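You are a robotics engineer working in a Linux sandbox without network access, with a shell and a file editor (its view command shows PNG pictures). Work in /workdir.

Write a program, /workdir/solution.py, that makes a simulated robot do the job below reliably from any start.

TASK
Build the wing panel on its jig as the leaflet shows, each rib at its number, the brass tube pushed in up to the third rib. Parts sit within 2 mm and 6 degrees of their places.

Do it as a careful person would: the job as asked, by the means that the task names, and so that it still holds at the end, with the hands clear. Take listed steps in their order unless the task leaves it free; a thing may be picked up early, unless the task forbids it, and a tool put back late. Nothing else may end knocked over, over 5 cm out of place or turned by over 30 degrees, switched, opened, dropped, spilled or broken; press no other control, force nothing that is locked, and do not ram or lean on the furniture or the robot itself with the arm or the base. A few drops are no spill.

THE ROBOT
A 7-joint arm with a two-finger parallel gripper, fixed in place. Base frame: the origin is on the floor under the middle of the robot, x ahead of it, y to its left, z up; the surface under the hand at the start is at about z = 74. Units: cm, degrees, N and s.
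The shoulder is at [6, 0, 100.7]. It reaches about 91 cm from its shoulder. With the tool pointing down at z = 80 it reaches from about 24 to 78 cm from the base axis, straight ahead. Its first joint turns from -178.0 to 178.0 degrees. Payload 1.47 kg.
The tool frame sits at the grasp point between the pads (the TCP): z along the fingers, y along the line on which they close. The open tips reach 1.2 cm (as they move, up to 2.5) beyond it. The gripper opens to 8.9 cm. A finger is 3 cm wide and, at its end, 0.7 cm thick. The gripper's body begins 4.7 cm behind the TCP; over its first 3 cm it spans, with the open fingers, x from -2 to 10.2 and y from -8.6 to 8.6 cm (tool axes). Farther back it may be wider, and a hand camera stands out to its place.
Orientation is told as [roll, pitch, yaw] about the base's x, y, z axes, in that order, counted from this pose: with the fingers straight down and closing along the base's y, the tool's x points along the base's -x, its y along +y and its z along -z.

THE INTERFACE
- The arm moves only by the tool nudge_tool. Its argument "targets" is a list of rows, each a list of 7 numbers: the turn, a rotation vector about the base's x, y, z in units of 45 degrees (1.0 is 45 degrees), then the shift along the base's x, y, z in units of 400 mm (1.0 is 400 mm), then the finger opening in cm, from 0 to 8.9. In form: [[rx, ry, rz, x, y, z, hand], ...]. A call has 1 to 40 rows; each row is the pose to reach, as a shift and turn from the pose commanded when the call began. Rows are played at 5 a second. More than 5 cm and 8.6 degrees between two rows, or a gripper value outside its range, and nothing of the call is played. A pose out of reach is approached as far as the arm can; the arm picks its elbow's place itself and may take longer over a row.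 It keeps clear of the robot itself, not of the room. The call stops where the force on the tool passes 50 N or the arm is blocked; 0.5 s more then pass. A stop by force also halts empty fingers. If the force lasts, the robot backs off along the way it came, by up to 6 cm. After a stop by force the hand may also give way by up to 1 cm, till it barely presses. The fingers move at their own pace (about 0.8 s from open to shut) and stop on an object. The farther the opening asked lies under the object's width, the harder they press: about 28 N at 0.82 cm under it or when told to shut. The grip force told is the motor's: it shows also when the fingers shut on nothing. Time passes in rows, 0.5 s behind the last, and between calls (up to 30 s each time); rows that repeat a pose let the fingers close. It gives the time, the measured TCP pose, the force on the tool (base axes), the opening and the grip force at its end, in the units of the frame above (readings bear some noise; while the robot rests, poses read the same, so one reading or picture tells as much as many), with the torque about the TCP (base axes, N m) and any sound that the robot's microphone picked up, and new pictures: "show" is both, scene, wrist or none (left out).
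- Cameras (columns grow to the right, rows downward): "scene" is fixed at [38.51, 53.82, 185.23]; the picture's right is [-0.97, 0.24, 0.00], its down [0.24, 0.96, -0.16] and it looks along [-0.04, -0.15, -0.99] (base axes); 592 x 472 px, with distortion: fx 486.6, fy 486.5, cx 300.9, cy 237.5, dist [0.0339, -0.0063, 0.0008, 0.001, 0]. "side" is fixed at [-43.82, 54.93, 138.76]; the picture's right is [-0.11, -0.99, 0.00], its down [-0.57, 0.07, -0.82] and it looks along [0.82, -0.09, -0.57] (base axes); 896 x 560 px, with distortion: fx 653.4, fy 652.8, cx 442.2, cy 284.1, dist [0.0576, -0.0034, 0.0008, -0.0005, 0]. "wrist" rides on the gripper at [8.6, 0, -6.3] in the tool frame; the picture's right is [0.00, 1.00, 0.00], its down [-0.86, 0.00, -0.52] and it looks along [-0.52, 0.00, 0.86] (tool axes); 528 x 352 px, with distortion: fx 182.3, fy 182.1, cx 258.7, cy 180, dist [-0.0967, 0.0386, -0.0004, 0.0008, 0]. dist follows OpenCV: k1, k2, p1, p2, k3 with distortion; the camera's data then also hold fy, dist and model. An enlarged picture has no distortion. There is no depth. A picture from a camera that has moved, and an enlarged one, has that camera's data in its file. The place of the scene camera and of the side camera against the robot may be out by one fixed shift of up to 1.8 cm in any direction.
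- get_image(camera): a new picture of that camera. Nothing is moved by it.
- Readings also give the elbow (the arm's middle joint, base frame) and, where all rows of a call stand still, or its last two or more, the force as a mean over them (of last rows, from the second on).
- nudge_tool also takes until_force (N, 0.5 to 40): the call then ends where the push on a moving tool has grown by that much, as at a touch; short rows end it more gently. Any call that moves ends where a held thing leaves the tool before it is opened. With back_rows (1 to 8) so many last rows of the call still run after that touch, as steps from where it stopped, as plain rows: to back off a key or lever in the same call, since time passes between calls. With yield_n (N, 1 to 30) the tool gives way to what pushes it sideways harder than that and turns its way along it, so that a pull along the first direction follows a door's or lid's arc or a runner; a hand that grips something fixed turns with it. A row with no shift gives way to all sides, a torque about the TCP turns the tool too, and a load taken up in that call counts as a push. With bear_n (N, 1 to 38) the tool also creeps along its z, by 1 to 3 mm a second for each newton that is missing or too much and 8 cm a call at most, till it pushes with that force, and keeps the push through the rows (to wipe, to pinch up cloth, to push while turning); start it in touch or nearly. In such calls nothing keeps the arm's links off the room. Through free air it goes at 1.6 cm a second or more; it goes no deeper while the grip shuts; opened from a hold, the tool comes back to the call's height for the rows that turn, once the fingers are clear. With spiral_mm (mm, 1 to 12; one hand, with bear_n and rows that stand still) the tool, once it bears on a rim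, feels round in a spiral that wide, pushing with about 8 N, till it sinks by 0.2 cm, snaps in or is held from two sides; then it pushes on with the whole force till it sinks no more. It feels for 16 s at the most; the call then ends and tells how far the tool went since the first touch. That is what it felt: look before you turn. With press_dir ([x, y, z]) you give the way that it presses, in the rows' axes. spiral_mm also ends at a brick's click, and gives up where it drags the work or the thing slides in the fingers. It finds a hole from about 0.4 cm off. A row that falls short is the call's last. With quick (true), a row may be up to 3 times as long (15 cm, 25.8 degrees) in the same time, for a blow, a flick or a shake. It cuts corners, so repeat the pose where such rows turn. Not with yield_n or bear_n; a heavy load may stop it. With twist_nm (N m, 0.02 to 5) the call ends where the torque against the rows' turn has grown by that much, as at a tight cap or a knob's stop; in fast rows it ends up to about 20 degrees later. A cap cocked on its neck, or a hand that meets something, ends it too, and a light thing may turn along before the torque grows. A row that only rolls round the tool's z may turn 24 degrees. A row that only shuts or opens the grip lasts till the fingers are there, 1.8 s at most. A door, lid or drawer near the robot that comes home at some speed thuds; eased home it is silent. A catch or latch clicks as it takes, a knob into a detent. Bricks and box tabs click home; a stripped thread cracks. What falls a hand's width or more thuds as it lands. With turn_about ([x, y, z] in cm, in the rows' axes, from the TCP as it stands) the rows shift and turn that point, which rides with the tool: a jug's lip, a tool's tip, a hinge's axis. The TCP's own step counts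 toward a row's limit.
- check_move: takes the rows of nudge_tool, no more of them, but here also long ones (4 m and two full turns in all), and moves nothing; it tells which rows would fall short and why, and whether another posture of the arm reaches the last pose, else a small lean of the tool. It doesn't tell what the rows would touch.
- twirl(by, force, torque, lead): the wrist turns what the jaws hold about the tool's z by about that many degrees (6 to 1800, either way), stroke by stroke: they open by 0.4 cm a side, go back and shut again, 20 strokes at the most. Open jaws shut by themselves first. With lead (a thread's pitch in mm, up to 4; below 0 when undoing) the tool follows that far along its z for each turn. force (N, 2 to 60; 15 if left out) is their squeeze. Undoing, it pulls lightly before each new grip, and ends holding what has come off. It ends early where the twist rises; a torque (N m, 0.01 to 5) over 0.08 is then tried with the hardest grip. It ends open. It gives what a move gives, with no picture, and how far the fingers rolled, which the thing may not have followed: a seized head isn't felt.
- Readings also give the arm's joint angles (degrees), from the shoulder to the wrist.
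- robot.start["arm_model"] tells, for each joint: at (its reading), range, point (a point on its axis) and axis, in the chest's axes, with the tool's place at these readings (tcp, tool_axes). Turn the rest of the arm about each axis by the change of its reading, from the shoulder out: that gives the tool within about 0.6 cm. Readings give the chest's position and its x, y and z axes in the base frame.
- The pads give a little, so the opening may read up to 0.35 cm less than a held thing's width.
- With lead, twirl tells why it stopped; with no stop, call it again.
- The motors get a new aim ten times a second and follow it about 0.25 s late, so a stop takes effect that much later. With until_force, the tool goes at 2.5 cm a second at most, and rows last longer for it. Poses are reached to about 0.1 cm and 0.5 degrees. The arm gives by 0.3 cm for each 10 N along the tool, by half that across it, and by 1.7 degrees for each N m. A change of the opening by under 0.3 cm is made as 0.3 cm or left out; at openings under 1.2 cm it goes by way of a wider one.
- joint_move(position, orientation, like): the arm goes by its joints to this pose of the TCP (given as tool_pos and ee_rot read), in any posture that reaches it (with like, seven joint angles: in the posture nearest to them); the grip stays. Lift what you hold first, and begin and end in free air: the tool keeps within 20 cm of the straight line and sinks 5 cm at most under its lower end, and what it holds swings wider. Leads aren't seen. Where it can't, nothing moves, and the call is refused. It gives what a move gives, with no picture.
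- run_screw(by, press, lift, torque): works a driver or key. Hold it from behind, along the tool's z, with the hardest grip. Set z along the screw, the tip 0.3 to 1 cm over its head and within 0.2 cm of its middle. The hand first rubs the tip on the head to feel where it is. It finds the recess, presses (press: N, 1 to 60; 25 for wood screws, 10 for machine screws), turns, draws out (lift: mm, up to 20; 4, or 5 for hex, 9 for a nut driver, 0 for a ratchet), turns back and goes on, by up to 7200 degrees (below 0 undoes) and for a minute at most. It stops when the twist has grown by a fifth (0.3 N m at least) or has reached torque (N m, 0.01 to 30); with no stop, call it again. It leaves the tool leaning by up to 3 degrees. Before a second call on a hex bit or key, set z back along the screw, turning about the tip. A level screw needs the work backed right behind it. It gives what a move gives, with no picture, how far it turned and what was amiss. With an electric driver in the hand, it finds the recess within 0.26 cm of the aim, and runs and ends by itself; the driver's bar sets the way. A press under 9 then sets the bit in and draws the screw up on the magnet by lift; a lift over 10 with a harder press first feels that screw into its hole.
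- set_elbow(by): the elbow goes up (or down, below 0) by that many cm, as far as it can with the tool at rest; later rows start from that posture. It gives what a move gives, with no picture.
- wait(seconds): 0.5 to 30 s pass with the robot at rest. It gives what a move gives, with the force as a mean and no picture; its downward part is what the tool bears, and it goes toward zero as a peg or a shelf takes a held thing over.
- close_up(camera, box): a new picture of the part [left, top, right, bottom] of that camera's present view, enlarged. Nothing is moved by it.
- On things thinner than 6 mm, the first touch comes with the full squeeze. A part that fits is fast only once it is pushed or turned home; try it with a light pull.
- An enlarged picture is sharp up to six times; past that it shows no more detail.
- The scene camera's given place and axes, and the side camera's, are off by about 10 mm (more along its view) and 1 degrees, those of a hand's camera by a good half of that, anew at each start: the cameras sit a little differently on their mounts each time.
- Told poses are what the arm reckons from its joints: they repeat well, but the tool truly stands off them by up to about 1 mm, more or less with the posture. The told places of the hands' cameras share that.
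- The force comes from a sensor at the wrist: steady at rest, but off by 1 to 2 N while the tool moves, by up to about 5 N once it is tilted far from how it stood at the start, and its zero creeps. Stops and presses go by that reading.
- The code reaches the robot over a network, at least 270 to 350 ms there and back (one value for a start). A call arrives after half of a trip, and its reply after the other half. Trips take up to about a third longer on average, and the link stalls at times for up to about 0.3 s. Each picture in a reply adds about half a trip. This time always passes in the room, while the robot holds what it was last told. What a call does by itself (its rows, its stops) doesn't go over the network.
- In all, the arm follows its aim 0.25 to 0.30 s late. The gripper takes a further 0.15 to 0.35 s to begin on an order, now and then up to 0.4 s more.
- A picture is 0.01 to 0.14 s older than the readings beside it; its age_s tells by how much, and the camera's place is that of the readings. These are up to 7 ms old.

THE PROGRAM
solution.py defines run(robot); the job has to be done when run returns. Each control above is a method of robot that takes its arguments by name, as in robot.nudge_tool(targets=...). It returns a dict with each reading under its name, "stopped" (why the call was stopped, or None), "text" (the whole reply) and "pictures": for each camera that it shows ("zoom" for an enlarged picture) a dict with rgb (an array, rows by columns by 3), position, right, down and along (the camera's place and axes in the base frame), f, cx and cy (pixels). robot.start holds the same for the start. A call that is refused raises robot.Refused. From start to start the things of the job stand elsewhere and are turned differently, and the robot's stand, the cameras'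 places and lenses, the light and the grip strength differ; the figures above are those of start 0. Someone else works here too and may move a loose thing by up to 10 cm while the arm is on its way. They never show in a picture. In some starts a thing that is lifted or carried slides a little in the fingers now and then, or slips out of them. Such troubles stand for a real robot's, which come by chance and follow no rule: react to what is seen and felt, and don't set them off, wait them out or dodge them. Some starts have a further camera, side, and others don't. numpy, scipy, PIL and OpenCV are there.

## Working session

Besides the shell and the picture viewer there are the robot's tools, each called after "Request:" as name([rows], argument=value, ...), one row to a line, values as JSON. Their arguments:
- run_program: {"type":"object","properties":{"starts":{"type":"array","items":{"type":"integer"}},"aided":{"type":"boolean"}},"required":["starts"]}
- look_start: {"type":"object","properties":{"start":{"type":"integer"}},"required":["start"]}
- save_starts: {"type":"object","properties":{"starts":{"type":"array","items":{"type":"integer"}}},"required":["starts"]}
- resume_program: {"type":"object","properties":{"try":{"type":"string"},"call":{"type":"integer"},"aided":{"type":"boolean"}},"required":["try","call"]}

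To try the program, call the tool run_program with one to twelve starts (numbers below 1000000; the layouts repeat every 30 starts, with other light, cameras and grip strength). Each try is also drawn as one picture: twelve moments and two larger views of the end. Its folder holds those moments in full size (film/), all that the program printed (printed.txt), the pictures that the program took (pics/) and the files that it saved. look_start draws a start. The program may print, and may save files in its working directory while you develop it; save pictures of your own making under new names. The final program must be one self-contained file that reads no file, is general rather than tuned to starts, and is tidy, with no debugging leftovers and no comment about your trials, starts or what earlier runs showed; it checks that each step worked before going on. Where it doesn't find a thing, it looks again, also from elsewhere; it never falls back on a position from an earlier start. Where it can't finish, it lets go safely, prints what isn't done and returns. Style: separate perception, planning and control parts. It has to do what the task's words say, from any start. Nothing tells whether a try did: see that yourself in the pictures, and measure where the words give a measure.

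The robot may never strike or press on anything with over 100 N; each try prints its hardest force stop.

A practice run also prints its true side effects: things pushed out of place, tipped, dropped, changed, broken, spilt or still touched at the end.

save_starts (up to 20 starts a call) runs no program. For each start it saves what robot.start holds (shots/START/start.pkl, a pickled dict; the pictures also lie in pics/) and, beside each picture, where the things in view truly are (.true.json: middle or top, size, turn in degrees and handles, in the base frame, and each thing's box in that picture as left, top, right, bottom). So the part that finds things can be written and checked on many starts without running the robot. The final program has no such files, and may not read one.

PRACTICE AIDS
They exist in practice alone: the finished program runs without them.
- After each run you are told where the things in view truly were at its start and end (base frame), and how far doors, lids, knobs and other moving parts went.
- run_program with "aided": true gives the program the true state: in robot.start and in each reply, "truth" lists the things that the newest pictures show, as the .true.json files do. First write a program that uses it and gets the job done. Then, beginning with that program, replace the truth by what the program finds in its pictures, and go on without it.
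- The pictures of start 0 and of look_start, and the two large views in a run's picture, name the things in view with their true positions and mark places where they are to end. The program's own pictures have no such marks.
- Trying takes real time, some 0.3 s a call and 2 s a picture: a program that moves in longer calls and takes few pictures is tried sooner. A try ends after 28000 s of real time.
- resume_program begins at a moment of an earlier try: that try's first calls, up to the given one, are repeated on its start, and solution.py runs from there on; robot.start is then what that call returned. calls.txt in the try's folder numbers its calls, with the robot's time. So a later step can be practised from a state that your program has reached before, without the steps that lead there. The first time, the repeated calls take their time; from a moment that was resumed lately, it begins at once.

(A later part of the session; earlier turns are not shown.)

```bash
cd /workdir && wc -l src/*.py && cat build.sh && ls dev runs
```

```text
   30 src/00_head.py
  212 src/10_geometry.py
  181 src/20_kit.py
  227 src/30_track.py
  224 src/35_find.py
  334 src/50_plan.py
  173 src/60_control.py
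  159 src/70_scout.py
  227 src/80_job.py
 1767 total
#!/bin/bash
cd /workdir; cat src/*.py > dev/lib.py; cat dev/lib.py "$@" > solution.py
dev:
aid.py
an.py
ba0.py
base.py
bench.py
e1.py
full.py
fv.py
he0.npy
hook.py
lib.py
lib_old.py
mont.py
plan_test.py
t1.py
t2.py
t3.py
t4.py
t5.py
t6.py
t7.py
t8.py
t9.py
viz.py

runs:
002_start0
003_start0
004_start0
005_start0
006_start0
007_start0
008_start4
009_start4
010_start4
011_start4
012_start0
013_start0
013_start1
```

```bash
cd /workdir && cat src/00_head.py src/10_geometry.py src/20_kit.py
```

```text
"""Builds the wing panel on its jig.

The order is the leaflet's: lower spar, ribs W1 to W8, servo mount, servo, stringers and
upper spar, joiner tube. Every part is found in the hand camera's pictures by fitting its
outline, is measured again in the fingers together with the jig, is set down by feel and is
checked where it sits.

Lengths are in cm and angles in degrees. Poses are 4 x 4 matrices, in the board's frame
unless named otherwise: x along the span from W1 to W8, y from the ribs' noses to their
tails, z up from the green mat.
"""
import copy
import itertools
from dataclasses import dataclass

import cv2
import numpy as np
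from scipy import ndimage
from scipy.optimize import least_squares
from scipy.spatial.transform import Rotation


class Trouble(Exception):
    """A step did not work out."""


class Slip(Trouble):
    """What was held has left the fingers."""


# ======================================================================================
# Geometry
# ======================================================================================

def pose(place=(0, 0, 0), axes=np.eye(3)):
    result = np.eye(4)
    result[:3, :3], result[:3, 3] = axes, place
    return result


def shift(x=0.0, y=0.0, z=0.0):
    return pose((x, y, z))


def turn(axis, angle):
    return pose(axes=Rotation.from_euler(axis, angle, degrees=True).as_matrix())


def motion(step):
    """The pose for three shifts and a rotation vector."""
    return pose(step[:3], Rotation.from_rotvec(step[3:], degrees=True).as_matrix())


def step_of(change):
    return np.r_[change[:3, 3], Rotation.from_matrix(change[:3, :3]).as_rotvec(degrees=True)]


def inverse(frame):
    return pose(-frame[:3, 3] @ frame[:3, :3], frame[:3, :3].T)


def carry(frame, points):
    return np.asarray(points, float) @ frame[:3, :3].T + frame[:3, 3]


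def gap(first, second):
    """Distance and angle between two poses."""
    step = step_of(inverse(first) @ second)
    return np.linalg.norm(step[:3]), np.linalg.norm(step[3:])


def blend(first, second, share):
    return first @ motion(share * step_of(inverse(first) @ second))


def unit(vectors):
    vectors = np.asarray(vectors, float)
    return vectors / (np.linalg.norm(vectors, axis=-1, keepdims=True) + 1e-12)


def wrap(angle):
    return (angle + 180.0) % 360.0 - 180.0


def bearing(vector):
    return np.degrees(np.arctan2(vector[1], vector[0]))


def circle(u, v, radius, corners=16):
    angles = (np.arange(corners) + 0.5) * 2 * np.pi / corners
    return np.c_[u + radius * np.cos(angles), v + radius * np.sin(angles)]


def oblong(u0, u1, v0, v1, bevel=0.0):
    if not bevel:
        return [(u0, v0), (u1, v0), (u1, v1), (u0, v1)]
    return [(u0 + bevel, v0), (u1 - bevel, v0), (u1, v0 + bevel), (u1, v1 - bevel),
            (u1 - bevel, v1), (u0 + bevel, v1), (u0, v1 - bevel), (u0, v0 + bevel)]


class Prism:
    """An outline with holes, drawn out along one axis. `order` names the outline's two
    axes and then that one."""

    def __init__(self, order, outline, low, high, holes=()):
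        self.order = ["xyz".index(name) for name in order]
        self.low, self.high = min(low, high), max(low, high)
        self.rings = [self._wound(outline, 1)] + [self._wound(hole, -1) for hole in holes]
        self.starts = np.vstack(self.rings)
        self.sides = np.vstack([np.roll(ring, -1, axis=0) - ring for ring in self.rings])
        self.least = self._lift(self.starts.min(axis=0), self.low)
        self.most = self._lift(self.starts.max(axis=0), self.high)

    @staticmethod
    def _wound(ring, sense):
        ring = np.array(ring, float)
        area = cv2.contourArea(ring.astype(np.float32), oriented=True)
        return ring if area * sense > 0 else ring[::-1]

    def _lift(self, flat, height):
        point = np.zeros(3)
        point[self.order] = flat[0], flat[1], height
        return point

    def _holds(self, flat):
        offset = flat[:, None] - self.starts
        spans = (offset[..., 1] < 0) != (offset[..., 1] < self.sides[:, 1])
        side = offset[..., 0] * self.sides[:, 1] - offset[..., 1] * self.sides[:, 0]
        return (spans & ((side < 0) == (self.sides[:, 1] > 0))).sum(axis=1) % 2 == 1

    def contains(self, points):
        height = points[:, self.order[2]]
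        return (height > self.low) & (height < self.high) & self._holds(points[:, self.order[:2]])

    def edges(self):
        """Yields each edge's two ends and the normals of the two faces that meet in it."""
        for ring in self.rings:
            sides = unit(np.roll(ring, -1, axis=0) - ring)
            normals = [self._lift((side[1], -side[0]), 0) for side in sides]
            for k, corner in enumerate(ring):
                for height, sign in ((self.low, -1), (self.high, 1)):
                    yield (self._lift(corner, height), self._lift(ring[(k + 1) % len(ring)], height),
                           normals[k], self._lift((0, 0), sign))
                yield self._lift(corner, self.low), self._lift(corner, self.high), normals[k - 1], normals[k]

    def hides(self, points, eye):
        """Which of the points this prism hides from the eye."""
        rays = eye - points
        rays[np.abs(rays) < 1e-9] = 1e-9
        bounds = np.stack([(self.least - points) / rays, (self.most - points) / rays])
        enter = np.maximum(bounds.min(axis=0).max(axis=1), 0)
        leave = np.minimum(bounds.max(axis=0).min(axis=1), 1)
        hidden = enter < leave
        if hidden.any():
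            first = (points + enter[:, None] * rays)[hidden][:, self.order[:2]]
            path = ((leave - enter)[:, None] * rays)[hidden][:, None, self.order[:2]]
            offset = self.starts - first[:, None]
            cross = path[..., 0] * self.sides[:, 1] - path[..., 1] * self.sides[:, 0] + 1e-12
            on_path = (offset[..., 0] * self.sides[:, 1] - offset[..., 1] * self.sides[:, 0]) / cross
            on_side = (offset[..., 0] * path[..., 1] - offset[..., 1] * path[..., 0]) / cross
            cuts = (np.abs(on_path - 0.5) < 0.5) & (np.abs(on_side - 0.5) < 0.5)
            hidden[hidden] = cuts.any(axis=1) | self._holds(first + path[:, 0] / 2)
        return hidden

    def distance(self, points, limit):
        """The least distance of the points, below zero if one lies inside; at most `limit`."""
        points = points[((points > self.least - limit) & (points < self.most + limit)).all(axis=1)]
        if not len(points):
            return limit
        flat, height = points[:, self.order[:2]], points[:, self.order[2]]
        offset = flat[:, None] - self.starts
        along = np.clip((offset * self.sides).sum(axis=2) / (self.sides ** 2).sum(axis=1), 0, 1)
        across = np.linalg.norm(offset - along[..., None] * self.sides, axis=2).min(axis=1)
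        across[self._holds(flat)] *= -1
        beyond = np.maximum(self.low - height, height - self.high)
        outside = np.hypot(np.maximum(across, 0), np.maximum(beyond, 0))
        return min(limit, (outside + np.minimum(np.maximum(across, beyond), 0)).min())


def block(x0, x1, y0, y1, z0, z1):
    return Prism("xyz", oblong(x0, x1, y0, y1), z0, z1)


class Shape:
    """A body made of prisms, with points strewn along its edges."""

    def __init__(self, prisms, spacing=0.2):
        self.prisms = list(prisms)
        rows = []
        for prism in self.prisms:
            for start, end, left, right in prism.edges():
                length = np.linalg.norm(end - start)
                count = max(1, round(length / spacing))
                places = start + np.outer((np.arange(count) + 0.5) / count, end - start)
                rest = np.r_[(end - start) / count, left, right]
                rows.append(np.c_[places, np.tile(rest, (count, 1))])
        self.points, self.strides, self.left, self.right = np.split(np.vstack(rows), 4, axis=1)
        self.least = np.min([prism.least for prism in self.prisms], axis=0)
        self.most = np.max([prism.most for prism in self.prisms], axis=0)
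        self.corners = np.array(list(itertools.product(*zip(self.least, self.most))))
        beside, across = (self.contains(self.points + 0.003 * side * (self.left - self.right)) for side in (1, -1))
        self.seam = (beside | across) & ~self.contains(self.points + 0.003 * (self.left + self.right))

    def contains(self, points):
        return np.any([prism.contains(points) for prism in self.prisms], axis=0)

    def outline(self, eye):
        """Which edge points lie on a contour, and which on a sharp crease that faces the eye."""
        rays = eye - self.points
        left, right = (rays * self.left).sum(axis=1) > 0, (rays * self.right).sum(axis=1) > 0
        sharp = (self.left * self.right).sum(axis=1) < 0.8
        return (left != right) & ~self.seam, left & right & sharp & ~self.seam

    def hides(self, points, eye):
        hidden = np.zeros(len(points), bool)
        for prism in self.prisms:
            hidden |= prism.hides(points, eye)
        return hidden

    def distance(self, points, limit):
        points = points[((points > self.least - limit) & (points < self.most + limit)).all(axis=1)]
        return min(prism.distance(points, limit) for prism in self.prisms) if len(points) else limit


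def lever_arms(shape):
    """How far a shape reaches from each of its three axes."""
    squares = (shape.corners ** 2).max(axis=0)
    return np.sqrt(squares.sum() - squares)


def clearance(bodies, others, limit=1.0):
    """The least gap between two lists of (shape, pose); at most `limit`."""
    for (shape, frame), (other, other_frame) in itertools.product(bodies, others):
        relative = inverse(other_frame) @ frame
        corners = carry(relative, shape.corners)
        reach = max(limit, 0.01)
        if (corners.min(axis=0) < other.most + reach).all() and (corners.max(axis=0) > other.least - reach).all():
            limit = min(limit, other.distance(carry(relative, shape.points), reach),
                        shape.distance(carry(inverse(relative), other.points), reach))
    return limit


# ======================================================================================
# The kit and the gripper
# ======================================================================================

MAT_HEIGHT = 75.5        # the mat over the floor, as a first guess
TABLE_Z = -1.5
JIG_TOP = 1.6
SLOT_FLOOR = 2.6         # the ribs and the lower spar rest at this height
SPAR_LINE = 3.3
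RIB_PITCH = 4.5
RIB_THICKNESS = 0.3
STAND_FLOOR = 0.6
STAND_LINE = 2.0         # where the ribs' spar notches lie in their stands
STANDS = [side * (25.5 + 5.2 * k) for side in (-1, 1) for k in range(4)]
RACK_TOP = 1.2
FINGER_WIDTH = 3.0
CRADLE = (-32.0, -11.0, 1.4)
TUBE_HOLE = (-1.6, 1.1)
FRONT_NOTCH, MAIN_NOTCH, REAR_NOTCH, MOUNT_NOTCH = (-3.1, 1.5), (0.0, 1.82), (4.2, 1.0), (2.1, 1.22)


def station(index):
    return (index - 3.5) * RIB_PITCH


def rib_tail(index):
    return 12.5 - 0.75 * index


def fork(middle, slot, width, foot, floor, top, flare=0.15):
    """The outline of a block with a flared slot."""
    half = [(slot / 2, floor), (slot / 2, top - 0.25), (slot / 2 + flare, top), (width / 2, top), (width / 2, foot)]
    return [(middle + u, v) for u, v in half] + [(middle - u, v) for u, v in reversed(half)]


def rib_shape(index):
    """A rib; its origin is the middle of the lower spar notch's mouth."""
    tail = rib_tail(index)
    aft = np.linspace(0, 1, 11)
    crest = np.vstack([[(-4.0, 1.69), (-3.3, 2.03), (-2.4, 2.21), (-1.4, 2.35)], np.c_[aft * tail, 2.4 - 2 * aft ** 1.72]])

    def top(y):
        return np.interp(y, *crest.T)

    notches = [(*FRONT_NOTCH, 0.54), (*MAIN_NOTCH, 0.64), (*REAR_NOTCH, 0.54)]
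    if index in (3, 4):
        notches.append((*MOUNT_NOTCH, 2.04))
    back = [[tuple(corner)] for corner in crest if all(abs(corner[0] - y) > width / 2 + 0.11 for y, _, width in notches)]
    for y, floor, width in notches:
        walls = []
        for side in (-1, 1):
            wall, lip = y + side * width / 2, y + side * (width / 2 + 0.1)
            flared = side * y <= 0
            rim = [(lip, top(lip)), (wall, top(lip) - 0.17)] if flared else [(wall, top(wall))]
            walls += (rim + [(wall, floor)])[::-side]
        back.append(walls)
    belly = [(tail, 0), (0.42, 0), (0.32, 0.15), (0.32, 0.6), (-0.32, 0.6), (-0.32, 0.15), (-0.42, 0),
             (-3.9, 0), (-4.4, 0.25), (-4.6, 0.75), (-4.35, 1.35)]
    holes = [circle(*TUBE_HOLE, 0.35, 12)] if index < 2 else []
    outline = belly + [corner for piece in sorted(back) for corner in piece]
    return Shape([Prism("yzx", outline, -RIB_THICKNESS / 2, RIB_THICKNESS / 2, holes)], 0.15)


def rod_shape(side):
    return Shape([Prism("yzx", oblong(-side / 2, side / 2, -side / 2, side / 2), -18, 18)], 0.15)


def mount_shape():
    """The mount; its origin is the middle of its bounding box, like the servo's."""
    plate = Prism("xyz", oblong(-2.6, 2.6, -1, 1), 0.25, 0.55, [oblong(-1.18, 1.18, -0.63, 0.63)])
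    return Shape([plate, block(-2.05, 2.05, 0.63, 1, -0.55, 0.25), block(-2.05, 2.05, -1, -0.63, -0.55, 0.25)], 0.1)


def servo_shape():
    """The servo, with its hub toward +x."""
    case = [block(-1.15, 1.15, -0.48, 0.48, -1.24, 0.88), block(-1.03, 1.03, -0.6, 0.6, -1.24, 0.88),
            block(-1.03, 1.03, -0.48, 0.48, -1.4, 1.0)]
    labels, flange = block(-0.91, 0.91, -0.605, 0.605, -1.21, -0.2), block(-1.6, 1.6, -0.55, 0.55, 0.03, 0.18)
    hub = [Prism("xyz", circle(0.5, 0, 0.51), 1.0, 1.26), Prism("xyz", circle(0.5, 0, 0.58), 1.26, 1.36)]
    return Shape([*case, labels, flange, *hub], 0.08)


def jig_shape():
    prisms = [block(-19.5, 19.5, -3.5, 16.5, 0, JIG_TOP)]
    for index in range(8):
        clip = fork(station(index), 0.34, 1.34, JIG_TOP, SLOT_FLOOR, 3.3)
        for y in (SPAR_LINE - 3.8, SPAR_LINE + rib_tail(index) - 1.4):
            prisms.append(Prism("xzy", clip, y - 0.5, y + 0.5))
    for side in (-1, 1):
        prisms.append(Prism("yzx", fork(SPAR_LINE, 0.64, 1.44, JIG_TOP, SLOT_FLOOR, 3.3), side * 16.9, side * 17.9))
        prisms.append(Prism("xyz", oblong(side * 18.3 - 0.25, side * 18.3 + 0.25, 2.58, 4.02), JIG_TOP, 3.27))
    return Shape(prisms, 0.25)


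def stands_shape():
    """The ribs' stands, the rods' rack and the tube's cradle."""
    prisms = [Prism("xzy", fork(x, 0.36, 1.36, 0, STAND_FLOOR, 1.2), y - 0.6, y + 0.6)
              for x in STANDS for y in (-1.0, 7.6)]
    prisms += [block(x - 0.6, x + 0.6, -16.4, -4.8, 0, RACK_TOP) for x in (-13, 13)]
    prisms += [Prism("yzx", fork(-11, 0.66, 1.44, 0, 1.1, 1.55), x - 0.4, x + 0.4) for x in (-36, -28)]
    return Shape(prisms, 0.3)


JIG = jig_shape()
STAND_SET = stands_shape()
BOARD = Shape([block(-45, 45, -17, 17, TABLE_Z, 0)], 0.5)
TABLE = Shape([block(-80, 80, -18.5, 50, TABLE_Z - 3, TABLE_Z)], 5.0)
KEEP_OUT = Shape([Prism("yzx", [(19, TABLE_Z), (32, 30), (45, 30), (45, TABLE_Z)], -25, 26),      # the leaflet
                  block(36, 62, 19, 46, TABLE_Z, 8)], 1.0)                                       # the rag
FURNITURE = [(shape, np.eye(4)) for shape in (JIG, STAND_SET, BOARD, TABLE, KEEP_OUT)]


def ground_height(x, y):
    on_board = (np.abs(x) < 45) & (np.abs(y) < 17)
    on_jig = (np.abs(x) < 19.5) & (np.abs(y - 6.5) < 10)
    return np.where(on_jig, JIG_TOP, np.where(on_board, 0.0, TABLE_Z))


def finger_reach(opening):
    """How far the finger tips reach beyond the grasp point."""
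    return float(np.interp(opening, (0, 1, 2, 3.5, 5, 7, 8.9), (2.5, 2.55, 2.57, 2.52, 2.35, 1.92, 1.2)))


def finger_shape():
    """One finger; its origin is the middle of the pad's front edge, and y points outward."""
    backing = [(0.7, 0), (1.35, -1.2), (1.35, -4.2), (0.7, -4.2)]
    knuckle = [(0.35, -3.9), (1.65, -3.9), (1.9, -4.7), (4.6, -5.8), (4.6, -7.4), (0.35, -7.4)]
    return Shape([block(-1.55, 1.55, 0, 0.7, -5.3, 0), Prism("yzx", backing, -1.15, 1.15),
                  Prism("yzx", knuckle, -1.7, 1.7)], 0.2)


FINGER = finger_shape()
PALM = Shape([block(-2, 2.6, -5, 5, -11, -4.7), block(-5, 5, -5, 5, -22, -9), block(2.6, 10.2, -2, 2, -12, -7.5)], 1.0)
CAMERA_BODY = Shape([block(7, 10.2, -2.2, 2.2, -9, -4.7)], 1.0)


def finger_bodies(tool, opening):
    return [(FINGER, tool @ turn("z", angle) @ shift(0, opening / 2, finger_reach(opening))) for angle in (0, 180)]


def gripper_bodies(tool, opening):
    return finger_bodies(tool, opening) + [(PALM, tool), (CAMERA_BODY, tool)]


RODS = ("spar", "stringer")
SMALL = ("mount", "servo")


@dataclass(eq=False)
class Part:
    name: str
    kind: str
    shape: Shape
    seat: np.ndarray            # where it is to end
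    pose: np.ndarray = None     # where it was last seen, if it isn't in the fingers
    trace: np.ndarray = None    # where to look first when it is missing
    done: bool = False


def surroundings(parts, without=None):
    """All that stands on the table, as far as it is known."""
    return FURNITURE + [(part.shape, part.pose) for part in parts if part is not without and part.pose is not None]


def make_parts():
    """The parts in the leaflet's order."""
    def on_ribs(x, spot, lift):
        return shift(x, SPAR_LINE + spot[0], SLOT_FLOOR + spot[1] + lift)

    spar, stringer = rod_shape(0.6), rod_shape(0.5)
    tube = Shape([Prism("yzx", circle(0, 0, 0.3, 24), -6, 6)], 0.15)
    ribs = [Part(f"rib W{k + 1}", "rib", rib_shape(k), on_ribs(station(k), (0, 0), 0)) for k in range(8)]
    return [Part("lower spar", "spar", spar, on_ribs(0, (0, 0), 0.3)), *ribs,
            Part("servo mount", "mount", mount_shape(), on_ribs(0, MOUNT_NOTCH, -0.25)),
            Part("servo", "servo", servo_shape(), on_ribs(0, MOUNT_NOTCH, 0.28)),
            Part("rear stringer", "stringer", stringer, on_ribs(0, REAR_NOTCH, 0.25)),
            Part("front stringer", "stringer", stringer, on_ribs(0, FRONT_NOTCH, 0.25)),
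            Part("upper spar", "spar", spar, on_ribs(0, MAIN_NOTCH, 0.3)),
            Part("joiner tube", "tube", tube, on_ribs(station(2) - RIB_THICKNESS / 2 - 6, TUBE_HOLE, 0))]
```

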